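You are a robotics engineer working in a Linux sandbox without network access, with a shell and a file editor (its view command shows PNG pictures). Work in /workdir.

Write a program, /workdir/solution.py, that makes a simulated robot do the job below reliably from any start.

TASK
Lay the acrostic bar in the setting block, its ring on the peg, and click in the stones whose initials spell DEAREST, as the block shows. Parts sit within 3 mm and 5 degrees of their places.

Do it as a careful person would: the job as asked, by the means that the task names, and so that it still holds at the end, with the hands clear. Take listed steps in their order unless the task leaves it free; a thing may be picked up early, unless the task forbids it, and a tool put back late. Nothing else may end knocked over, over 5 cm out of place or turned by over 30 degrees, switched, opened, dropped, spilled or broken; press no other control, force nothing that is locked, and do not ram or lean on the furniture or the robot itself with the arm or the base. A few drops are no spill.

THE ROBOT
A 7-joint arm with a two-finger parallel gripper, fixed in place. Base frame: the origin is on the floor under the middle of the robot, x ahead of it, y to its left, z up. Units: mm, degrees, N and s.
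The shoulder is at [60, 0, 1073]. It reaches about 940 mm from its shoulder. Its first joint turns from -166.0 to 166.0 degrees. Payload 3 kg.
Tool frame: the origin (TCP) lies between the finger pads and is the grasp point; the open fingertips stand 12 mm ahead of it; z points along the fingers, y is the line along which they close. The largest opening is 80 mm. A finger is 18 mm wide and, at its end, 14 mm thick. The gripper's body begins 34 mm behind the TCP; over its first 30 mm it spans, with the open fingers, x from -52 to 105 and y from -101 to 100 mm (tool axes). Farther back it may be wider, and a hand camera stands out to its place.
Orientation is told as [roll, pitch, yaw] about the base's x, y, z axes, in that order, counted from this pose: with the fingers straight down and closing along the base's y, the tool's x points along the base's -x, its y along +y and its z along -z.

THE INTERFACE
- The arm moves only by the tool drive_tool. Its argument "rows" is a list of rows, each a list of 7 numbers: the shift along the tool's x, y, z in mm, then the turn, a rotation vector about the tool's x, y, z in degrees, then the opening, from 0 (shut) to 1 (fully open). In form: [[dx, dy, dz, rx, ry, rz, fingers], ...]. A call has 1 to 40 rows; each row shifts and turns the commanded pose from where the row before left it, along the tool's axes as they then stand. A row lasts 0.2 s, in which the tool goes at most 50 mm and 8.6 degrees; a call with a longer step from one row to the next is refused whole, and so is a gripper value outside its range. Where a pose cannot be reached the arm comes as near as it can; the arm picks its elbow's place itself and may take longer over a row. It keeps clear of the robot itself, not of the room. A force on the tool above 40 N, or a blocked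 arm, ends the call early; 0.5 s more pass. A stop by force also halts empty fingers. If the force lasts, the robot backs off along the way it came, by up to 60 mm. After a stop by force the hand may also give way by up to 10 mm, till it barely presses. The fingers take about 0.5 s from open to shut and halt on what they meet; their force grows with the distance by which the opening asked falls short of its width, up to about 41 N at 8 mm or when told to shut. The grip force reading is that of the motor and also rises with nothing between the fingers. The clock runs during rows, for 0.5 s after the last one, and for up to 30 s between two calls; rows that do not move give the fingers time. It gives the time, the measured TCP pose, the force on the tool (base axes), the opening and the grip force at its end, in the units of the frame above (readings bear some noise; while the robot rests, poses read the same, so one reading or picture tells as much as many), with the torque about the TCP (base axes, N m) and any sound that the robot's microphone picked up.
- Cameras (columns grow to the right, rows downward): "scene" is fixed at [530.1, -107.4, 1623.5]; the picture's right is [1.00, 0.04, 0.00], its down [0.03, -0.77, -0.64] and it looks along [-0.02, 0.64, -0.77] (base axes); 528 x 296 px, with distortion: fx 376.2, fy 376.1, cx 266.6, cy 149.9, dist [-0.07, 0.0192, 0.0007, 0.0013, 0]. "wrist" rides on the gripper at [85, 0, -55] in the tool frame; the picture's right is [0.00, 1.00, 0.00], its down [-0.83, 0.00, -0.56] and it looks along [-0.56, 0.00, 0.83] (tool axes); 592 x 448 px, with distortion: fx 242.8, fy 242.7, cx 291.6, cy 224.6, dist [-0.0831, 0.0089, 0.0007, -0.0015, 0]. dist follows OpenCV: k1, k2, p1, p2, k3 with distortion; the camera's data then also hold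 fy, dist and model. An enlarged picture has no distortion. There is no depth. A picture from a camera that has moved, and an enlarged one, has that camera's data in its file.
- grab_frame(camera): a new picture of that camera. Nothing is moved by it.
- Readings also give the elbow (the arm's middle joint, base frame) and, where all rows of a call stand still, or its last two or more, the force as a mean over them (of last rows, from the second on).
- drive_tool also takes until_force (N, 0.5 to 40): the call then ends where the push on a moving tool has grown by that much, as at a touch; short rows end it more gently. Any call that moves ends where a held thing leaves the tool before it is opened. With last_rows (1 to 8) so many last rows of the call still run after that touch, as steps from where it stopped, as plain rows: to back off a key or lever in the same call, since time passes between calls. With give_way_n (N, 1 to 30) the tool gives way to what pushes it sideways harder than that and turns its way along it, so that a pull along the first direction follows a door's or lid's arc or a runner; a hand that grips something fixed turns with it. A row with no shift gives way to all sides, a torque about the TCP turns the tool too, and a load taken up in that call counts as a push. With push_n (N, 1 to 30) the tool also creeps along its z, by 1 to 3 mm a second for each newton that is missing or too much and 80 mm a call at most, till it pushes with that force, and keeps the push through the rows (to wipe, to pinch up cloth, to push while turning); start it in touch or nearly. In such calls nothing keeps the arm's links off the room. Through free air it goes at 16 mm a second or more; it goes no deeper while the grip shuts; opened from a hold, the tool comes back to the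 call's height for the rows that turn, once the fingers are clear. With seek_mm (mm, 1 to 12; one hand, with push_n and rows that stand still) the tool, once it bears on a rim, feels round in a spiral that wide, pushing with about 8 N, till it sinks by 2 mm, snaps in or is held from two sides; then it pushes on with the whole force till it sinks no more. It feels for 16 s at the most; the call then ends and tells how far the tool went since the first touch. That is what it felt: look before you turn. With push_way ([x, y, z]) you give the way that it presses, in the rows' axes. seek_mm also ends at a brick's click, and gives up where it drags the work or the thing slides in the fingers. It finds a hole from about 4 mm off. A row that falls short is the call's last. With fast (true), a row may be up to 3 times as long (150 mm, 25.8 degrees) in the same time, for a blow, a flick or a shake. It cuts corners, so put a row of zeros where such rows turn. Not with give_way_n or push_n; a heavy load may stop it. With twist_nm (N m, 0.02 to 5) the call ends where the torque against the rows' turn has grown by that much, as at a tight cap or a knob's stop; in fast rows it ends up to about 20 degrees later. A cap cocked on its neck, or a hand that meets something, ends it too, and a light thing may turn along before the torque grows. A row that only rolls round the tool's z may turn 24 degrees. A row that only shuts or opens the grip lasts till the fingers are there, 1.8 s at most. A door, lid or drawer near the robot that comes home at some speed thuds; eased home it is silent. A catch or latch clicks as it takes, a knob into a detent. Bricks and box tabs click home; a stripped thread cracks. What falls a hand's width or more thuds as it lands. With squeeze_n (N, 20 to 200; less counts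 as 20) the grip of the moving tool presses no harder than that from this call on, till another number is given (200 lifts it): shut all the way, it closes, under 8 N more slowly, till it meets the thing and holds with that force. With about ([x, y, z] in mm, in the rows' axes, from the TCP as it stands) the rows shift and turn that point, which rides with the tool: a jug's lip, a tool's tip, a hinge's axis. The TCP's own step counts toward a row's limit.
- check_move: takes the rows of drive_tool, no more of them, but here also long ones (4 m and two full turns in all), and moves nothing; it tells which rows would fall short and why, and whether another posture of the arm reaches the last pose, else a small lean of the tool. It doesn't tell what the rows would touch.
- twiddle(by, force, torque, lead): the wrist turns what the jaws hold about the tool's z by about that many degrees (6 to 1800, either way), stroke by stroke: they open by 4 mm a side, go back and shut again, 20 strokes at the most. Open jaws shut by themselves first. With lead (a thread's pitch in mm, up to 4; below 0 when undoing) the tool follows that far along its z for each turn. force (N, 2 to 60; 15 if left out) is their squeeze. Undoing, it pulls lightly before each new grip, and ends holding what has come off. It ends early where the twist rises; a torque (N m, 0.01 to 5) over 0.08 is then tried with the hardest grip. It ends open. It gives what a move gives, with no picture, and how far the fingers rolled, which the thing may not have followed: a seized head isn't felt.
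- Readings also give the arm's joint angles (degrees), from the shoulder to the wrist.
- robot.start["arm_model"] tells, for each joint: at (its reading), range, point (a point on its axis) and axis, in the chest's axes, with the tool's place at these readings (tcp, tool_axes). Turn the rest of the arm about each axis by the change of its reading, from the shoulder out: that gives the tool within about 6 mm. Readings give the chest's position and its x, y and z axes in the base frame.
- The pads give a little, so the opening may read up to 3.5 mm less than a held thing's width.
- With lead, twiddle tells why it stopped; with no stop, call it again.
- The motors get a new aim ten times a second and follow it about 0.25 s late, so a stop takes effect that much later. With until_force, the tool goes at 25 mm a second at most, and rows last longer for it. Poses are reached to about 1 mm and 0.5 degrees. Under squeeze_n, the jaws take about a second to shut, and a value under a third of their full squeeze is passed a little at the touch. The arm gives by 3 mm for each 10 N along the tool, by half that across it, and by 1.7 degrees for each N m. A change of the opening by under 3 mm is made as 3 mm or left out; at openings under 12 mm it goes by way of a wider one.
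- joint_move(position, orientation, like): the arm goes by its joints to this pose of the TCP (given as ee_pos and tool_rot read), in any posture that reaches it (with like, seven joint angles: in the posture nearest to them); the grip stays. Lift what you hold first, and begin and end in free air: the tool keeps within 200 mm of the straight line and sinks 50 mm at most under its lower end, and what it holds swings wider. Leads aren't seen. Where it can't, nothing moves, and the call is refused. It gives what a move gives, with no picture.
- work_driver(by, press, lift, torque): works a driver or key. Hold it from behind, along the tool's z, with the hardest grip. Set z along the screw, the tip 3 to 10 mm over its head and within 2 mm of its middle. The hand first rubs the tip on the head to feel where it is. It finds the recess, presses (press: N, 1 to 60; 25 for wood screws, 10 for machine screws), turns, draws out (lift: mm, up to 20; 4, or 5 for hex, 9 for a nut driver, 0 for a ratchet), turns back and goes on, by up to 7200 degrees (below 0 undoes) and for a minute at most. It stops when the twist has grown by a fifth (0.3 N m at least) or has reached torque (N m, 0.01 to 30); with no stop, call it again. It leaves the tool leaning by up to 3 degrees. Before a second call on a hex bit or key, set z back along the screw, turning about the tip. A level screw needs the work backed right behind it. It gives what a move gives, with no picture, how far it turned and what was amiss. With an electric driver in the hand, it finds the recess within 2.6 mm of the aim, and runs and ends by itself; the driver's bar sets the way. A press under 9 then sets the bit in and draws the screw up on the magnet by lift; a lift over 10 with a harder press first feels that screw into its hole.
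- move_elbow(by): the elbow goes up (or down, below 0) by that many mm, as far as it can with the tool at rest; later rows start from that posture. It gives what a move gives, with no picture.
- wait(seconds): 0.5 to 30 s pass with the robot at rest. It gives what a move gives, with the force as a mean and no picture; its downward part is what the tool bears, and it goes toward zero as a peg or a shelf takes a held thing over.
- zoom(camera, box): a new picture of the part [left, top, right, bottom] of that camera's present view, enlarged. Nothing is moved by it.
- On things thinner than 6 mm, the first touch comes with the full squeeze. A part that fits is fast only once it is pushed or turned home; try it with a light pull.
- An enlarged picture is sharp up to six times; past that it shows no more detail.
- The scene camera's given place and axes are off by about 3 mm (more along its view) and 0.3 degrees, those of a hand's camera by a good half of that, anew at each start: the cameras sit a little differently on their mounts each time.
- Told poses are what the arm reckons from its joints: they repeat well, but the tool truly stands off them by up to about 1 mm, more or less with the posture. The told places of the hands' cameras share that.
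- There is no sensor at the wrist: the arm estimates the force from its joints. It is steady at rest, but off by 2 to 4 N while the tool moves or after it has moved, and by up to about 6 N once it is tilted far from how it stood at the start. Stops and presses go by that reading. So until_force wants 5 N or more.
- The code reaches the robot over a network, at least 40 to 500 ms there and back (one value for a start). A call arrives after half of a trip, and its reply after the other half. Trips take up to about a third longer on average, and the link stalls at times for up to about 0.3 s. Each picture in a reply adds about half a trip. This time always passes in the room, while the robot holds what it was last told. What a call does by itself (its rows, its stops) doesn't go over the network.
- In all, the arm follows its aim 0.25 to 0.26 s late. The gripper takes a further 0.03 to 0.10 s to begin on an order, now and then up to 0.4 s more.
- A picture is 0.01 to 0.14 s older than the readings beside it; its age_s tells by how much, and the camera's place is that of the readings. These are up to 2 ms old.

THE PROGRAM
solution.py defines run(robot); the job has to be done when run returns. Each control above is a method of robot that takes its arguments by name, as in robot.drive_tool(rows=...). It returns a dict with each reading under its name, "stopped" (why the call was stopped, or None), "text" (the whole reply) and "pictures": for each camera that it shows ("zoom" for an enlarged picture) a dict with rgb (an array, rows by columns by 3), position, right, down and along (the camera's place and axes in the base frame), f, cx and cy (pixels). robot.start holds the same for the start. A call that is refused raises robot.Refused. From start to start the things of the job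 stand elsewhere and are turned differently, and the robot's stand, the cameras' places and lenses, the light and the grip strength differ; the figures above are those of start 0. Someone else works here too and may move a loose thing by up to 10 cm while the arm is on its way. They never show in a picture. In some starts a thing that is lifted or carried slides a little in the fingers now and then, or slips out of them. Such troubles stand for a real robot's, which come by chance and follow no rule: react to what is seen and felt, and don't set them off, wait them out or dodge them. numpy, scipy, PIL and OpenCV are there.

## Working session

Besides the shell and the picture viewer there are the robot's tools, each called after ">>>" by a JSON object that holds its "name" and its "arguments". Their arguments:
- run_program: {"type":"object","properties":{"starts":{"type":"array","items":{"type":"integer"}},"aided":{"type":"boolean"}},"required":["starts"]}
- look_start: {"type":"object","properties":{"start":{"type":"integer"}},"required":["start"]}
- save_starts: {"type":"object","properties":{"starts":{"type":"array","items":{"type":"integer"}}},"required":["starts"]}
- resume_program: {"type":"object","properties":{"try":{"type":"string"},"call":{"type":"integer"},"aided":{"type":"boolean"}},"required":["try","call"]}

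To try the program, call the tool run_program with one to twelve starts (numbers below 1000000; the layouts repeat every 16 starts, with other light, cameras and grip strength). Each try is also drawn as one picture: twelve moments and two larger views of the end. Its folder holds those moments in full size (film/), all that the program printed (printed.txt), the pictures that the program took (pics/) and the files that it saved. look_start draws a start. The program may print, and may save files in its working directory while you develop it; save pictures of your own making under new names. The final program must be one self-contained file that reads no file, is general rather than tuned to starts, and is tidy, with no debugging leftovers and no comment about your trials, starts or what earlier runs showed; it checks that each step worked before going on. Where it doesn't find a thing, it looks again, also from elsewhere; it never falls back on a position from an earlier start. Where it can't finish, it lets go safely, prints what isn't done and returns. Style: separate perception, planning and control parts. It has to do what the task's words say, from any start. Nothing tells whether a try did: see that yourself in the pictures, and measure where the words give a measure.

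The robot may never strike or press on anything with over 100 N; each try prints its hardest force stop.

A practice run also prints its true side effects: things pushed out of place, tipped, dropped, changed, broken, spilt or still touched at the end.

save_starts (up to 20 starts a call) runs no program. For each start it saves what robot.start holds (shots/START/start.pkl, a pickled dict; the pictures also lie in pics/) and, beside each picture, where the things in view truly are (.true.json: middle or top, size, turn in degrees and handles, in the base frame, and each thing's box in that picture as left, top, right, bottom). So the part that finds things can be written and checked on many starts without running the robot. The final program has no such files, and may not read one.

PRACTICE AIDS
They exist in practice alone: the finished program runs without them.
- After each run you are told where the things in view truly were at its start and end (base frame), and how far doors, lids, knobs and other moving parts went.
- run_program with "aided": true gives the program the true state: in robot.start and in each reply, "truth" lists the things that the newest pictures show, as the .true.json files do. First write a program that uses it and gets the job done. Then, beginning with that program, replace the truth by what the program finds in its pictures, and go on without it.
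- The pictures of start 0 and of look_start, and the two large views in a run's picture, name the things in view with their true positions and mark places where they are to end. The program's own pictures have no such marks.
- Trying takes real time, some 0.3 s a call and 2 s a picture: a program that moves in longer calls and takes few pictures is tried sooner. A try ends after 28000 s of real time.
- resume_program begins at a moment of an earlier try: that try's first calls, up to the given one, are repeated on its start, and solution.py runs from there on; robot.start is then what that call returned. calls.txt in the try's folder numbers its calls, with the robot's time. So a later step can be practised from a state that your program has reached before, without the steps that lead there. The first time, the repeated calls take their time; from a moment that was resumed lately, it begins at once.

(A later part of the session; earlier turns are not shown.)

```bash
            if not self.measure(stone, 8.0):
                break
            shift = stone.pose.p - before.p
            if np.linalg.norm(shift) < 4 and angle_between(stone.pose.axis, before.axis) < 12:
                return replace(grasp, tool=grasp.tool.shifted(shift))
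        stone.studied = False
        stone.failed.append(grasp)
        raise Setback("the stone is not where it was")

    def take_stone(self, stone, grasp):
        arm = self.arm
        stone.studied = False
        if arm.lower(grasp.tool) > 2.0:
            stone.failed.append(grasp)
            arm.rise(24.0)
            raise Setback("the fingers met something on the way to the stone")
        arm.grip(0.0)
        if arm.width < 10:
            stone.failed.append(grasp)
            self.let_go(grasp.opening)
            raise Setback("the fingers missed the stone")
        self.bench.stones.remove(stone)

    def put_down(self, stone, grasp, planner):
        """Lays the held stone on a free part of the table."""
        tool = planner.place(grasp) or grasp.tool
        P('place', tool.p, tool_angles(tool))  #D
        self.travel(tool, grasp.held(STONE_POINTS))
        self.arm.lower(tool.shifted(-0.5 * UP))
        self.release_stone(stone, grasp.held)

    def release_stone(self, stone, held):
        """Opens the fingers and notes the stone as lying about there."""
        place = self.arm.pose(held.p)
        stone.pose = level_pose((*place[:2], self.bench.table + 11), 0)
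        self.bench.stones.append(stone)
        self.let_go(STONE_OPENING)

    def stone_in_hand(self, view, held):
        """Checks that the stone is still held, and returns its present pose in the tool's frame."""
        if self.arm.width < 10:
            raise Setback("the stone slipped out")
        seen, merit = find_held_stone(view, self.arm.pose, held)
        swing = wrap(math.degrees(math.atan2(seen.axis[0], -seen.axis[2]) - math.atan2(held.axis[0], -held.axis[2])))
        P('held', seen.p, held.p, swing, merit)  #D
        if merit < GOOD_FIT:
            return held
        return Pose(seen.p * (1, 0, 1), turn("y", -swing) @ held.R if abs(swing) > 6 else held.R)

    def enter_socket(self, slot, held):
        """Brings the held stone's pin into its socket. Returns whether it went in, and the hold."""
        arm, bench = self.arm, self.bench
        for attempt in range(3):
            plan = plan_setting(bench, slot, held)
            if plan is None:
                break
            tool = plan[1]
            if attempt == 0 or angle_between(tool.R[:, 0], arm.pose.R[:, 0]) > 8:
                self.travel(tool, held(STONE_POINTS))
            arm.slide(tool.shifted(12.0 * UP), 6.0, until_force=TOUCH)
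            view = arm.look([arm.pose(held.p), bench.seat(slot)], 26.0)
            was, held = held, self.stone_in_hand(view, held)
            if angle_between(held.axis, was.axis) > 1 or np.linalg.norm(held.p - was.p) > 2.5:
                continue
            bar, support = refit_bar(view, bench.bar, bench.filled | {slot}, placed_like(bench.bar))
            P('bar local', bar(ROW[slot]) - bench.bar(ROW[slot]), support, tool_angles(tool), stretch(tool))  #D
            seat = bar(ROW[slot] + CUP_HALF * UP) if support > 0.3 else bench.seat(slot)
            tool = Pose(seat - tool.R @ held.p, tool.R)
            arm.slide(tool.shifted(7.0 * UP), 2.5, until_force=TOUCH)
            arm.slide(tool.shifted(-10.0 * UP), 1.5, until_force=TOUCH)
            P('entered', arm.pose.p - tool.p)  #D
            if arm.width < 10:
                raise Setback("the stone slipped out")
            if arm.pose.p[2] - tool.p[2] < 3.3:
                return True, held
        return False, held

    def push_home(self, snaps):
        """Pushes down till a snap is heard. Returns whether one was."""
        for force in PUSHES:
            if self.arm.snaps == snaps:
                self.arm.push(force)
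        return self.arm.snaps > snaps

    def press_stone(self, slot):
        """Presses a stone that stands in its socket home with the shut fingers."""
        arm, bench = self.arm, self.bench
        tool = plan_press(replace(bench, filled=bench.filled - {slot}), slot)
        if tool:
            snaps, arm.opening = arm.snaps, 0.0
            self.travel(tool)
            arm.lower(tool)
            if self.push_home(snaps):
                self.clicked.add(slot)
            arm.rise(24.0)

    def stands_in_socket(self, slot):
        seat = self.bench.seat(slot)
        pose, merit = find_set_stone(self.arm.look(seat, 22.0), seat)
        P('set?', pose.p - seat, pose.lean, merit, TR(seat))  #D
        return merit > 0.25 and pose.lean < 12 and np.linalg.norm(pose.p - seat) < 3

    def set_stone(self, slot):
        """One attempt at a socket: sets its stone, or turns a stone nearer to upright."""
        arm, bench = self.arm, self.bench
        stone = self.choose_stone(WORD[slot])
        planner = StonePlanner(bench, slot)
        grasp = self.line_up(stone, planner, stone.kind == WORD[slot])
        self.take_stone(stone, grasp)
        snaps = arm.snaps
        try:
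            entered, held = self.enter_socket(slot, grasp.held) if grasp.sets else (False, grasp.held)
            if not entered:
                self.put_down(stone, replace(grasp, held=held), planner)
                return
        except Setback:
            self.release_stone(stone, grasp.held)
            raise
        if self.push_home(snaps):
            self.clicked.add(slot)
        self.let_go(STONE_RELEASE)
        if slot not in self.clicked and not self.stands_in_socket(slot):
            self.release_stone(stone, held)
            raise Setback("the stone is not in its socket")
        self.stands_in_socket(slot)  #D
        bench.filled.add(slot)
        if slot not in self.clicked:
            self.press_stone(slot)

    # ---- the whole

    def persist(self, step, done, attempts):
        """Repeats a step till done() holds. Returns whether it does."""
        for _ in range(attempts):
            if done():
                break
            try:
                step()
            except Setback as setback:
                print(f"Trying again: {setback}.")
                P('SETBACK', setback)  #D
            except LookupError as lack:
                print(f"Giving up on this step: {lack}.")
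                P('LACK', lack)  #D
                break
        return done()

    def work(self):
        """Does the job and returns a list of what is not done."""
        if not self.persist(self.find_block, lambda: self.arm.mount is not IDENTITY, 3):
            return ["the setting block was not found"]
        if not self.persist(self.lay_bar, lambda: self.laid, 8):
            return ["the bar is not laid", "no stone is set"]
        for slot in range(len(WORD)):
            P('=== slot', slot)  #D
            self.persist(lambda: self.set_stone(slot), lambda: slot in self.bench.filled, 16)
        return [f"the {WORD[slot]} in socket {slot + 1} has not clicked in"
                for slot in range(len(WORD)) if slot not in self.clicked]

    def withdraw(self):
        if self.bench:
            self.travel(self.home)


def run(robot):
    robot = Recorder(robot)  #D
    job = Job(robot)
    undone = job.work()
    job.withdraw()
    print("Not done: " + "; ".join(undone) + "." if undone else "The bar is laid and spells DEAREST.")
E
python3 - <<'E'
s=open('p0_head.py').read()
s=s.replace("from dataclasses import dataclass, field","from dataclasses import dataclass, field, replace")
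open('p0_head.py','w').write(s)
s=open('p3_block.py').read()
s=s.replace('''def sight_legend''','''def turned_like(known):
    """A prior that keeps a fit's z axis and, more loosely, its height."""
    return lambda pose: np.append(200 * (pose.axis - known.axis), 0.5 * (pose.p[2] - known.p[2]))


def placed_like(known):
    """A prior that lets a fit shift a little, mostly level."""
    return lambda pose: np.append(200 * (pose.R - known.R).ravel(), (1.0, 1.0, 3.0) * (pose.p - known.p))


def sight_legend''')
open('p3_block.py','w').write(s)
s=open('p4_things.py').read()
s=s.replace('''def lies_in_bed''','''def find_held_bar(view, tool, expected, filled):
    """The pose, in the tool's frame, of the bar between the fingers: (pose, support)."""
    def between_pads(pose):
        return 100 * (tool.R.T @ pose.R)[1, ::2]

    guesses = [tool @ Pose(np.array([x, 0.0, 0.0]), turn("y", swing)) @ expected
               for x in (0, -3, 3, -6, 6) for swing in (0, -3, 3, -6, 6, -10, 10, -15, 15)]
    slid = slide_to_edges(view, lambda eye: bar_edges(eye, filled), guesses, 2.0)
    pose, support = max((refit_bar(view, guess, filled, between_pads) for _, guess in slid[:4]),
                        key=lambda fit: fit[1])
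    return tool.inverse() @ pose, support


def lies_in_bed''')
open('p4_things.py','w').write(s)
s=open('devtail.py').read()
s=s.replace("self._r = robot;","global _rec; _rec = self; self._r = robot;")
s+='''def TR(p, name='stone'):
    T=[t for t in (_rec.truth or []) if name in t['name'] and 'stand' not in t['name'] and 'rest' not in t['name']]
    T.sort(key=lambda t:np.linalg.norm(np.array(t['centre'])-p))
    return (T[0]['name'][:5],T[0]['centre'],T[0]['tilt'],T[0]['yaw']) if T else None
'''
open('devtail.py','w').write(s)
E
cat > dev.sh <<'E'
#!/bin/bash
cd /workdir/dev; cat p[0-8]*.py devtail.py > ../solution.py; python3 -m py_compile ../solution.py
E
cat > final.sh <<'E'
#!/bin/bash
cd /workdir/dev; cat p[0-8]*.py | grep -v '#D$' > ../solution.py; python3 -m py_compile ../solution.py
E
chmod +x *.sh; ./dev.sh; wc -l ../solution.py
```

```text
1688 ../solution.py
```

>>> {"name": "run_program", "arguments": {"starts": [0], "aided": true}}

```text
start 0: the program ran to its end; ended at 290 s after 165 calls; force stops 0; side effects: none; picture: runs/009_start0/film.png
truly, at the start (base frame, mm): acrostic bar middle [558.0, 490.0, 774.0], turned -44.0 degrees; sapphire stone middle [367.0, 632.0, 769.0], turned 108.0 degrees; emerald stone middle [483.0, 613.0, 769.0], turned 119.0 degrees; ruby stone middle [695.0, 380.0, 769.0], turned 138.0 degrees; topaz stone middle [406.0, 702.0, 769.0], turned 84.0 degrees; diamond stone middle [720.0, 296.0, 769.0], turned 155.0 degrees; emerald stone middle [759.0, 426.0, 769.0], turned 170.0 degrees; amethyst stone middle [782.0, 345.0, 769.0], turned 49.0 degrees
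truly, at the end (base frame, mm): acrostic bar middle [626.0, 560.0, 781.0], turned -45.0 degrees; sapphire stone middle [665.0, 521.0, 788.0], turned 87.0 degrees; emerald stone middle [649.0, 537.0, 788.0], turned 100.0 degrees; ruby stone middle [633.0, 553.0, 788.0], turned 148.0 degrees; topaz stone middle [681.0, 504.0, 788.0], turned 68.0 degrees; diamond stone middle [584.0, 602.0, 788.0], turned -165.0 degrees; emerald stone middle [600.0, 586.0, 788.0], turned 150.0 degrees; amethyst stone middle [616.0, 569.0, 788.0], turned 54.0 degrees
truly, parts that move: punch drawer slides from 0 (shut) to 135 (open) mm: 0 at the start, 0 to 0 on the way, 0 at the end; punch lever turns from -18 (shut) to 8 (open) degrees: -18 at the start, -18 to -18 on the way, -18 at the end; punch ram slides from -18 (shut) to 8 (open) mm: -17.6 at the start, -17.6 to -17.6 on the way, -17.6 at the end
The bar is laid and spells DEAREST.
```

```bash
cd /workdir/runs/009_start0; grep -v '^ #' out.txt | cut -c1-260; grep -E "heard|stopped" out.txt | cut -c1-200
```

```text
calib 7 [0.22, 0.66, -2.23] [605.79, 533.16, 778.94] -45.02 0.1
survey [('sapphire', [-239.0, -101.0]), ('emerald', [-143.0, -33.0]), (None, [-260.0, -25.0]), (None, [-109.0, -120.0]), (None, [71.0, -120.0]), ('ruby', [171.0, -49.0]), ('emerald', [184.0, 29.0]), (None, [249.0, -96.0]), ('amethyst', [257.0, -12.0])] [518.01
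study bar [559.06, 489.22, 774.13] -43.93 0.91 0.74 ('acros', [558.0, 490.0, 774.0], 0, -44.0)
bar hover [558.82, 489.36, 774.48] -44.05 0.92 0.68
bar held [-14.32, -0.25, 6.4] [-14.68, 0.06, 6.34] [-0.0, 0.26, 0.22] 0.7
bar held [-14.75, 0.13, 6.2] [-14.32, -0.25, 6.4] [-0.01, -0.05, -0.01] 0.69
bar release [-45.15, 0.05, -0.01] 710.31 0.95
check bar [[0.05, -0.67, -0.75], [0.05, 0.07, -0.94]] 0.69 0.77 0.85 [0.01, 0.08, 0.09] ('acros', [625.0, 558.0, 781.0], 0, -45.0)
=== slot 0
measure [406.39, 701.15, 769.99] 2.61 -154.98 0.54 topaz ('topaz', [406.0, 702.0, 769.0], 0, 84.0)
measure [719.03, 295.88, 769.98] 0.92 -69.68 0.48 diamond ('diamo', [720.0, 296.0, 769.0], 0, 155.0)
grasp [140.0, 10.0, 0.0] 626.86 10 True 23.0
measure [719.46, 295.54, 770.08] 2.3 135.25 0.54 diamond ('diamo', [720.0, 296.0, 769.0], 0, 155.0)
held [-1.27, 0.02, 10.7] [-1.78, 0.0, 10.23] -2.53 0.51
bar local [-0.08, 0.23, -0.01] 0.44 [180.21, 10.0, 0.0] 689.68
entered [0.71, 0.3, 1.81]
set? [0.41, 0.29, -0.19] 2.78 0.66 ('diamo', [583.0, 601.0, 788.0], 0, -165.0)
=== slot 1
measure [483.24, 613.0, 769.92] 2.87 -162.39 0.54 emerald ('emera', [483.0, 613.0, 769.0], 0, 119.0)
measure [759.52, 425.48, 769.91] 2.78 164.37 0.57 emerald ('emera', [759.0, 426.0, 769.0], 0, 170.0)
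grasp [180.0, 20.0, 0.0] 686.49 20 True 23.0
measure [759.37, 425.34, 769.9] 2.64 179.83 0.57 emerald ('emera', [759.0, 426.0, 769.0], 0, 170.0)
held [-5.0, 0.09, 10.25] [-4.87, 0.0, 10.31] -2.26 0.58
bar local [0.11, 0.28, -0.01] 0.43 [160.21, 20.0, 0.0] 688.16
entered [0.06, 0.65, 1.83]
set? [0.24, 0.61, 0.08] 2.5 0.69 ('emera', [599.0, 585.0, 788.0], 0, 150.0)
=== slot 2
measure [781.66, 344.86, 769.91] 2.65 168.88 0.54 amethyst ('ameth', [782.0, 345.0, 769.0], 0, 49.0)
grasp [160.0, 15.0, 0.0] 685.7 15 True 23.0
measure [781.5, 344.83, 769.95] 2.67 159.56 0.55 amethyst ('ameth', [782.0, 345.0, 769.0], 0, 49.0)
held [-3.96, 0.05, 10.34] [-3.9, 0.0, 10.26] -2.93 0.47
bar local [0.3, 0.28, -0.02] 0.44 [165.21, 15.0, 0.0] 687.18
entered [0.97, 1.24, 1.26]
set? [0.74, 0.86, -0.17] 2.45 0.66 ('ameth', [616.0, 569.0, 788.0], 0, 54.0)
=== slot 3
measure [694.75, 379.36, 769.93] 3.03 177.04 0.53 ruby ('ruby ', [695.0, 380.0, 769.0], 0, 138.0)
grasp [150.0, 15.0, 0.0] 636.09 15 True 23.0
measure [694.42, 379.7, 769.97] 2.78 147.86 0.57 ruby ('ruby ', [695.0, 380.0, 769.0], 0, 138.0)
held [-3.84, -0.14, 10.26] [-3.9, 0.0, 10.26] -2.85 0.51
bar local [0.29, 0.38, -0.01] 0.26 [160.21, 15.0, 0.0] 689.82
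entered [-0.14, -0.01, 1.75]
set? [0.35, 0.67, -0.11] 3.04 0.7 ('ruby ', [632.0, 552.0, 788.0], 0, 148.0)
=== slot 4
grasp [180.0, 15.0, 0.0] 637.65 15 True 23.0
measure [483.28, 613.08, 769.99] 2.36 179.53 0.55 emerald ('emera', [483.0, 613.0, 769.0], 0, 119.0)
held [-4.13, 0.14, 9.95] [-3.9, 0.0, 10.26] -2.63 0.55
bar local [0.06, 0.4, -0.0] 0.48 [160.21, 15.0, 0.0] 689.39
entered [0.54, 0.91, 1.48]
set? [0.94, 1.18, -0.07] 2.67 0.71 ('emera', [649.0, 537.0, 788.0], 0, 100.0)
=== slot 5
measure [367.22, 632.23, 769.95] 2.8 -150.41 0.53 sapphire ('sapph', [367.0, 632.0, 769.0], 0, 108.0)
grasp [180.0, 15.0, 0.0] 602.42 15 True 23.0
measure [366.86, 632.04, 770.0] 2.75 -171.03 0.51 sapphire ('sapph', [367.0, 632.0, 769.0], 0, 108.0)
held [-3.6, -0.1, 10.66] [-3.9, 0.0, 10.26] -3.23 0.5
bar local [-0.06, 0.09, 0.01] 0.23 [160.21, 15.0, 0.0] 689.65
entered [0.93, 0.58, 1.03]
set? [0.89, 1.19, 0.07] 2.22 0.71 ('sapph', [665.0, 521.0, 788.0], 0, 86.0)
=== slot 6
grasp [180.0, 15.0, 0.0] 680.16 15 True 23.0
measure [406.41, 701.15, 770.08] 1.77 176.69 0.55 topaz ('topaz', [406.0, 702.0, 769.0], 0, 84.0)
held [-4.02, -0.06, 9.95] [-3.9, 0.0, 10.26] -2.93 0.53
bar local [-0.11, 0.12, 0.01] 0.28 [165.21, 15.0, 0.0] 687.12
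entered [0.92, 1.38, 2.11]
set? [0.67, 1.09, -0.15] 2.84 0.71 ('topaz', [681.0, 504.0, 788.0], 0, 68.0)
 #60 12 {'until_force': 8.0} [582.5, 600.8, 801.5] [-0.2, 10.0, -179.6] w 13.3 40.9 F [-1.1, 0.1, 0.5] t 101.9 ["stopped in row 9: the force on the tool changed by as much as was asked; the commanded 
 #61 26 {'until_force': 27.0} [583.4, 600.8, 799.1] [-0.2, 10.0, -179.6] w 13.6 41.2 F [-3.2, -1.1, 3.8] t 105.9 ['heard: snap', "stopped in row 16: the force on the tool changed by as much as was ask
 #79 12 {'until_force': 8.0} [600.1, 584.6, 802.1] [0.0, 20.1, 159.9] w 13.3 41.5 F [-1.8, -0.5, 3.1] t 133.7 ["stopped in row 9: the force on the tool changed by as much as was asked; the commanded p
 #80 26 {'until_force': 27.0} [600.7, 584.2, 800.2] [-0.3, 20.1, 159.9] w 13.6 40.8 F [-1.9, -0.4, 4.2] t 137.9 ['heard: snap', "stopped in row 17: the force on the tool changed by as much as was aske
 #96 12 {'until_force': 8.0} [617.5, 569.1, 801.2] [0.1, 15.0, 165.0] w 13.0 41.8 F [-0.6, -0.7, 2.1] t 163.0 ["stopped in row 9: the force on the tool changed by as much as was asked; the commanded p
 #97 26 {'until_force': 27.0} [617.2, 568.7, 799.9] [-0.1, 14.7, 164.9] w 13.0 41.3 F [-2.7, -2.1, 4.4] t 166.9 ['heard: snap', "stopped in row 15: the force on the tool changed by as much as was aske
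 #113 12 {'until_force': 8.0} [632.3, 551.3, 801.6] [0.0, 14.8, 160.2] w 13.3 41.3 F [0.0, -0.3, 1.2] t 191.2 ["stopped in row 6: the force on the tool changed by as much as was asked; the commanded p
 #114 26 {'until_force': 27.0} [633.1, 551.8, 799.6] [-0.4, 15.0, 160.1] w 13.6 40.6 F [-1.6, 0.2, 1.4] t 195.2 ['heard: snap', "stopped in row 15: the force on the tool changed by as much as was aske
 #128 12 {'until_force': 8.0} [649.7, 536.3, 801.1] [0.0, 15.2, 160.5] w 13.0 41.4 F [-0.4, -0.8, 1.6] t 217.3 ["stopped in row 9: the force on the tool changed by as much as was asked; the commanded 
 #129 26 {'until_force': 27.0} [650.3, 536.0, 799.4] [-0.3, 15.4, 160.4] w 13.6 40.8 F [-1.6, -1.7, 5.3] t 221.3 ['heard: snap', "stopped in row 16: the force on the tool changed by as much as was ask
 #145 11 {'until_force': 8.0} [665.7, 519.6, 801.2] [0.4, 14.8, 160.1] w 13.0 41.5 F [-1.0, -0.1, 1.9] t 248.2 ["stopped in row 10: the force on the tool changed by as much as was asked; the commanded
 #146 26 {'until_force': 27.0} [666.6, 520.1, 799.3] [0.0, 15.0, 160.1] w 13.3 41.5 F [-1.3, -0.7, 2.5] t 252.0 ['heard: snap', "stopped in row 15: the force on the tool changed by as much as was aske
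 #160 12 {'until_force': 8.0} [682.6, 504.1, 801.7] [0.1, 15.2, 165.0] w 13.3 41.5 F [-1.0, -1.0, 0.5] t 276.4 ["stopped in row 9: the force on the tool changed by as much as was asked; the commanded 
 #161 26 {'until_force': 27.0} [683.0, 503.4, 799.4] [0.0, 15.3, 164.9] w 13.6 40.8 F [-1.6, 0.5, 3.6] t 280.3 ['heard: snap', "stopped in row 15: the force on the tool changed by as much as was asked
```

View /workdir/runs/009_start0/film.png

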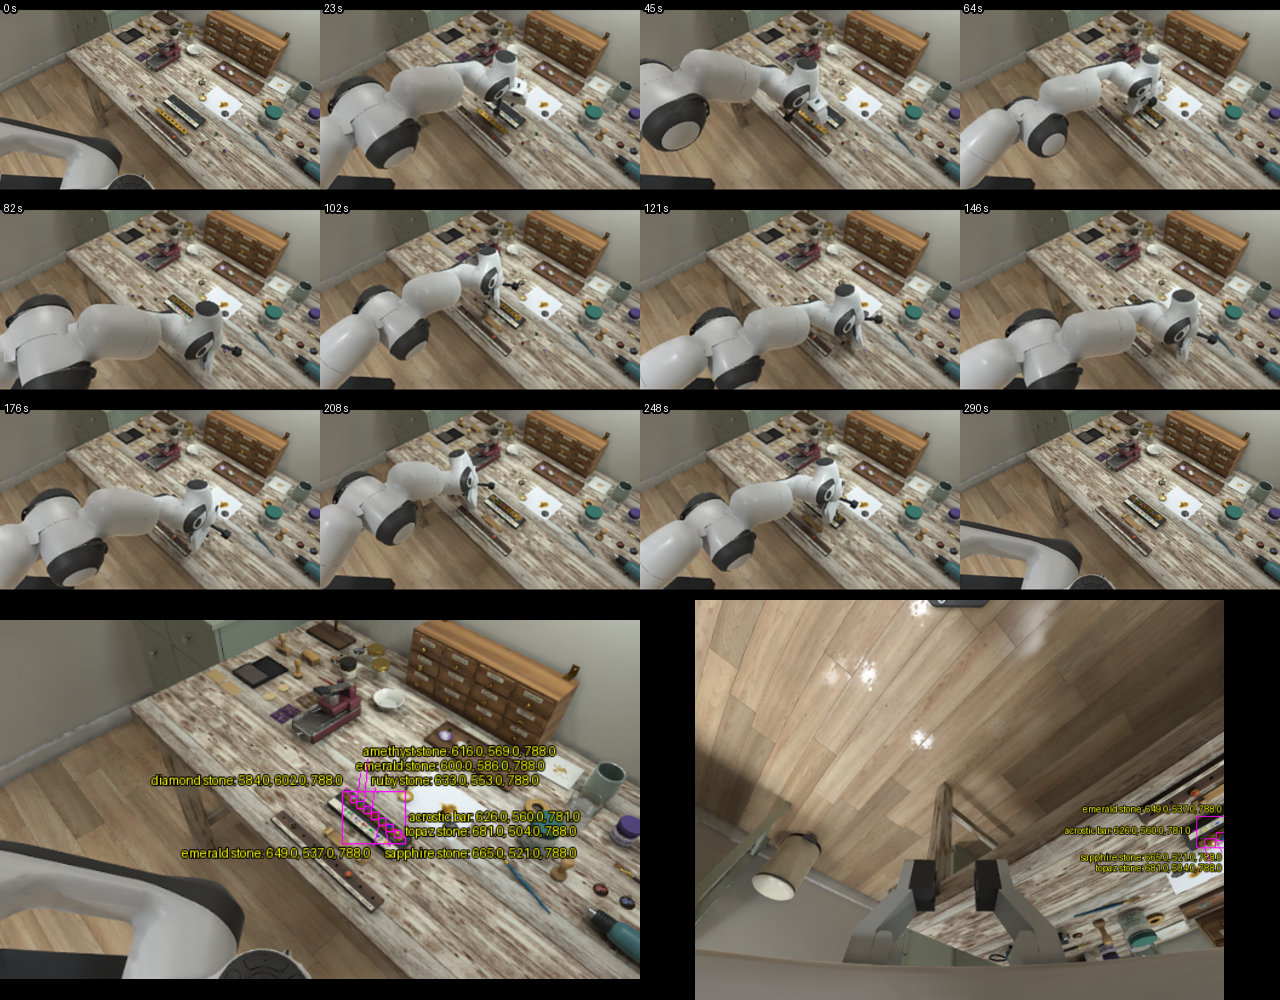

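>>> {"name": "run_program", "arguments": {"starts": [161,163,166,167,175,172], "aided": true}}

```text
start 161: the program ran to its end; ended at 375 s after 255 calls; force stops 0; side effects: none; picture: runs/010_start161/film.png
truly, at the start (base frame, mm): acrostic bar middle [555.0, 511.0, 774.0], turned -46.0 degrees; sapphire stone middle [471.0, 443.0, 769.0], turned 79.0 degrees; emerald stone middle [673.0, 413.0, 769.0], turned 2.0 degrees; ruby stone middle [485.0, 709.0, 769.0], turned -152.0 degrees; topaz stone middle [756.0, 421.0, 769.0], turned -109.0 degrees; diamond stone middle [678.0, 278.0, 769.0], turned -109.0 degrees; emerald stone middle [698.0, 336.0, 769.0], turned -106.0 degrees; amethyst stone middle [552.0, 347.0, 769.0], turned -12.0 degrees; coral stone middle [573.0, 400.0, 774.0], turned -45.0 degrees; stone stand middle [518.0, 448.0, 765.0], turned -45.0 degrees; jet stone middle [445.0, 528.0, 774.0], turned -45.0 degrees; bar rest middle [562.0, 504.0, 765.0], turned -46.0 degrees; setting block middle [619.0, 548.0, 773.0], turned -45.0 degrees
truly, at the end (base frame, mm): acrostic bar middle [626.0, 559.0, 781.0], turned -45.0 degrees; sapphire stone middle [665.0, 520.0, 788.0], turned 18.0 degrees; emerald stone middle [649.0, 536.0, 788.0], turned 12.0 degrees; ruby stone middle [633.0, 553.0, 788.0], turned 143.0 degrees; topaz stone middle [681.0, 504.0, 788.0], turned -112.0 degrees; diamond stone middle [584.0, 601.0, 788.0], turned -69.0 degrees; emerald stone middle [600.0, 585.0, 788.0], turned -91.0 degrees; amethyst stone middle [616.0, 569.0, 788.0], turned -90.0 degrees; coral stone middle [573.0, 400.0, 774.0], turned -45.0 degrees; stone stand middle [518.0, 448.0, 765.0], turned -45.0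 degrees; jet stone middle [445.0, 528.0, 774.0], turned -45.0 degrees; bar rest middle [562.0, 505.0, 765.0], turned -46.0 degrees; setting block middle [620.0, 549.0, 773.0], turned -45.0 degrees
truly, parts that move: punch drawer slides from 0 (shut) to 135 (open) mm: 0 at the start, 0 to 0 on the way, 0 at the end; punch lever turns from -18 (shut) to 8 (open) degrees: -18 at the start, -18 to -18 on the way, -18 at the end; punch ram slides from -18 (shut) to 8 (open) mm: -17.6 at the start, -17.6 to -17.6 on the way, -17.6 at the end
Trying again: stopped on the way: stopped in row 21: the held thing left the tool; the commanded pose is now the measured one.
The bar is laid and spells DEAREST.

start 163: the program ran to its end; ended at 86 s after 64 calls; force stops 0; side effects: none; picture: runs/010_start163/film.png
truly, at the start (base frame, mm): acrostic bar middle [631.0, 475.0, 774.0], turned -44.0 degrees; sapphire stone middle [452.0, 631.0, 769.0], turned 165.0 degrees; emerald stone middle [533.0, 634.0, 769.0], turned 24.0 degrees; ruby stone middle [543.0, 431.0, 769.0], turned -69.0 degrees; topaz stone middle [522.0, 582.0, 769.0], turned 177.0 degrees; diamond stone middle [419.0, 576.0, 769.0], turned -50.0 degrees; emerald stone middle [730.0, 402.0, 769.0], turned -170.0 degrees; amethyst stone middle [819.0, 329.0, 769.0], turned -169.0 degrees
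truly, at the end (base frame, mm): acrostic bar middle [696.0, 560.0, 783.0], turned -44.0 degrees; sapphire stone middle [452.0, 631.0, 769.0], turned 165.0 degrees; emerald stone middle [533.0, 634.0, 769.0], turned 24.0 degrees; ruby stone middle [543.0, 431.0, 769.0], turned -69.0 degrees; topaz stone middle [522.0, 582.0, 769.0], turned 177.0 degrees; diamond stone middle [419.0, 576.0, 769.0], turned -50.0 degrees; emerald stone middle [730.0, 402.0, 769.0], turned -170.0 degrees; amethyst stone middle [819.0, 329.0, 769.0], turned -169.0 degrees
truly, parts that move: punch drawer slides from 0 (shut) to 135 (open) mm: 0 at the start, 0 to 0 on the way, 0 at the end; punch ram slides from -18 (shut) to 8 (open) mm: -17.6 at the start, -17.6 to -17.6 on the way, -17.6 at the end
Trying again: the bar does not lie in its bed.
Trying again: the bar cannot be gripped where it lies.
Trying again: the bar cannot be gripped where it lies.
Trying again: the bar cannot be gripped where it lies.
Trying again: the bar cannot be gripped where it lies.
Trying again: the bar cannot be gripped where it lies.
Trying again: the bar cannot be gripped where it lies.
Trying again: the bar cannot be gripped where it lies.
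Not done: the bar is not laid; no stone is set.

start 166: the program ran to its end; ended at 272 s after 165 calls; force stops 1, the hardest at 40 N; side effects: none; picture: runs/010_start166/film.png
truly, at the start (base frame, mm): acrostic bar middle [603.0, 434.0, 774.0], turned -43.0 degrees; sapphire stone middle [562.0, 570.0, 769.0], turned 104.0 degrees; emerald stone middle [606.0, 321.0, 768.0], turned 7.0 degrees; ruby stone middle [526.0, 533.0, 769.0], turned -48.0 degrees; topaz stone middle [561.0, 655.0, 769.0], turned -166.0 degrees; diamond stone middle [834.0, 314.0, 769.0], turned 129.0 degrees; emerald stone middle [706.0, 360.0, 769.0], turned -103.0 degrees; amethyst stone middle [749.0, 230.0, 769.0], turned 20.0 degrees; jet stone middle [516.0, 457.0, 774.0], turned -45.0 degrees; stone stand middle [589.0, 377.0, 765.0], turned -45.0 degrees; coral stone middle [643.0, 330.0, 774.0], turned -45.0 degrees; bar rest middle [610.0, 428.0, 765.0], turned -43.0 degrees
truly, at the end (base frame, mm): acrostic bar middle [697.0, 488.0, 781.0], turned -45.0 degrees; sapphire stone middle [736.0, 449.0, 788.0], turned 99.0 degrees; emerald stone middle [671.0, 514.0, 788.0], turned 118.0 degrees; ruby stone middle [703.0, 482.0, 788.0], turned -52.0 degrees; topaz stone middle [752.0, 433.0, 788.0], turned 154.0 degrees; diamond stone middle [655.0, 530.0, 788.0], turned 103.0 degrees; emerald stone middle [720.0, 465.0, 788.0], turned -81.0 degrees; amethyst stone middle [687.0, 498.0, 788.0], turned 44.0 degrees; jet stone middle [516.0, 457.0, 774.0], turned -45.0 degrees; stone stand middle [589.0, 377.0, 765.0], turned -45.0 degrees; coral stone middle [643.0, 330.0, 774.0], turned -45.0 degrees; bar rest middle [610.0, 428.0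, 765.0], turned -43.0 degrees
truly, parts that move: punch drawer slides from 0 (shut) to 135 (open) mm: 0 at the start, 0 to 0 on the way, 0 at the end; punch lever turns from -18 (shut) to 8 (open) degrees: -18 at the start, -18 to -18 on the way, -18 at the end; punch ram slides from -18 (shut) to 8 (open) mm: -17.6 at the start, -17.6 to -17.6 on the way, -17.6 at the end
The bar is laid and spells DEAREST.

start 167: the program ran to its end; ended at 56 s after 44 calls; force stops 0; side effects: none; picture: runs/010_start167/film.png
truly, at the start (base frame, mm): acrostic bar middle [569.0, 573.0, 774.0], turned -47.0 degrees; sapphire stone middle [391.0, 733.0, 769.0], turned 19.0 degrees; emerald stone middle [695.0, 450.0, 769.0], turned -50.0 degrees; ruby stone middle [828.0, 441.0, 769.0], turned -159.0 degrees; topaz stone middle [720.0, 370.0, 769.0], turned 21.0 degrees; diamond stone middle [425.0, 553.0, 769.0], turned 58.0 degrees; emerald stone middle [721.0, 516.0, 769.0], turned -60.0 degrees; amethyst stone middle [520.0, 751.0, 769.0], turned -47.0 degrees
truly, at the end (base frame, mm): acrostic bar middle [569.0, 573.0, 774.0], turned -47.0 degrees; sapphire stone middle [391.0, 733.0, 769.0], turned 19.0 degrees; emerald stone middle [695.0, 450.0, 769.0], turned -50.0 degrees; ruby stone middle [828.0, 441.0, 769.0], turned -159.0 degrees; topaz stone middle [720.0, 370.0, 769.0], turned 21.0 degrees; diamond stone middle [425.0, 553.0, 769.0], turned 58.0 degrees; emerald stone middle [721.0, 516.0, 769.0], turned -60.0 degrees; amethyst stone middle [520.0, 751.0, 769.0], turned -47.0 degrees
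truly, parts that move: punch drawer slides from 0 (shut) to 135 (open) mm: 0 at the start, 0 to 0 on the way, 0 at the end; punch lever turns from -18 (shut) to 8 (open) degrees: -18 at the start, -18 to -18 on the way, -18 at the end
Trying again: the bar cannot be gripped where it lies.
Trying again: the bar cannot be gripped where it lies.
Trying again: the bar cannot be gripped where it lies.
Trying again: the bar cannot be gripped where it lies.
Trying again: the bar cannot be gripped where it lies.
Trying again: the bar cannot be gripped where it lies.
Trying again: the bar cannot be gripped where it lies.
Trying again: the bar cannot be gripped where it lies.
Not done: the bar is not laid; no stone is set.

start 175: the program ran to its end; ended at 50 s after 50 calls; force stops 0; side effects: none; picture: runs/010_start175/film.png
truly, at the start (base frame, mm): acrostic bar middle [497.0, 503.0, 774.0], turned -47.0 degrees; sapphire stone middle [562.0, 390.0, 768.0], turned -89.0 degrees; emerald stone middle [343.0, 637.0, 769.0], turned 171.0 degrees; ruby stone middle [367.0, 593.0, 769.0], turned -50.0 degrees; topaz stone middle [636.0, 401.0, 769.0], turned 66.0 degrees; diamond stone middle [286.0, 694.0, 769.0], turned -39.0 degrees; emerald stone middle [598.0, 313.0, 769.0], turned 159.0 degrees; amethyst stone middle [474.0, 352.0, 769.0], turned 45.0 degrees; jet stone middle [375.0, 528.0, 774.0], turned -45.0 degrees; stone stand middle [447.0, 448.0, 765.0], turned -45.0 degrees; coral stone middle [502.0, 400.0, 774.0], turned -45.0 degrees; bar rest middle [503.0, 496.0, 765.0], turned -47.0 degrees
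truly, at the end (base frame, mm): acrostic bar middle [497.0, 503.0, 774.0], turned -47.0 degrees; sapphire stone middle [562.0, 390.0, 768.0], turned -89.0 degrees; emerald stone middle [343.0, 637.0, 769.0], turned 171.0 degrees; ruby stone middle [367.0, 593.0, 769.0], turned -50.0 degrees; topaz stone middle [636.0, 401.0, 769.0], turned 66.0 degrees; diamond stone middle [286.0, 694.0, 769.0], turned -39.0 degrees; emerald stone middle [598.0, 313.0, 769.0], turned 159.0 degrees; amethyst stone middle [474.0, 352.0, 769.0], turned 45.0 degrees; jet stone middle [375.0, 528.0, 774.0], turned -45.0 degrees; stone stand middle [447.0, 448.0, 765.0], turned -45.0 degrees; coral stone middle [502.0, 400.0, 774.0], turned -45.0 degrees; bar rest middle [503.0, 496.0, 765.0], turned -47.0 degrees
truly, parts that move: punch drawer slides from 0 (shut) to 135 (open) mm: 0 at the start, 0 to 0 on the way, 0 at the end; punch lever turns from -18 (shut) to 8 (open) degrees: -18 at the start, -18 to -18 on the way, -18 at the end
Trying again: the bar cannot be gripped where it lies.
Trying again: the bar cannot be gripped where it lies.
Trying again: the bar cannot be gripped where it lies.
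Trying again: the bar cannot be gripped where it lies.
Trying again: the bar cannot be gripped where it lies.
Trying again: the bar cannot be gripped where it lies.
Trying again: the bar cannot be gripped where it lies.
Trying again: the bar cannot be gripped where it lies.
Not done: the bar is not laid; no stone is set.

start 172: the program ran to its end; ended at 258 s after 169 calls; force stops 0; side effects: none; picture: runs/010_start172/film.png
truly, at the start (base frame, mm): acrostic bar middle [753.0, -154.0, 774.0], turned -88.0 degrees; sapphire stone middle [739.0, 111.0, 769.0], turned 48.0 degrees; emerald stone middle [789.0, -296.0, 769.0], turned 41.0 degrees; ruby stone middle [626.0, -149.0, 769.0], turned -178.0 degrees; topaz stone middle [819.0, 64.0, 769.0], turned -156.0 degrees; diamond stone middle [726.0, -340.0, 769.0], turned -123.0 degrees; emerald stone middle [776.0, 11.0, 769.0], turned 168.0 degrees; amethyst stone middle [651.0, -273.0, 769.0], turned -16.0 degrees
truly, at the end (base frame, mm): acrostic bar middle [839.0, -148.0, 781.0], turned -90.0 degrees; sapphire stone middle [838.0, -203.0, 788.0], turned 35.0 degrees; emerald stone middle [839.0, -111.0, 788.0], turned 42.0 degrees; ruby stone middle [839.0, -157.0, 788.0], turned -170.0 degrees; topaz stone middle [838.0, -226.0, 788.0], turned -157.0 degrees; diamond stone middle [839.0, -88.0, 788.0], turned -104.0 degrees; emerald stone middle [839.0, -180.0, 788.0], turned 158.0 degrees; amethyst stone middle [839.0, -134.0, 788.0], turned 85.0 degrees
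truly, parts that move: punch drawer slides from 0 (shut) to 135 (open) mm: 0 at the start, 0 to 0 on the way, 0 at the end; punch lever turns from -18 (shut) to 8 (open) degrees: -18 at the start, -18 to -18 on the way, -18 at the end; punch ram slides from -18 (shut) to 8 (open) mm: -17.6 at the start, -17.6 to -17.6 on the way, -17.6 at the end
The bar is laid and spells DEAREST.
```

```bash
ls /workdir/runs
```

```text
002_start1
003_start15
005_start15
006_start1
006_start12
006_start6
006_start7
007_start0
008_start0
009_start0
010_start161
010_start163
010_start166
010_start167
010_start172
010_start175
```

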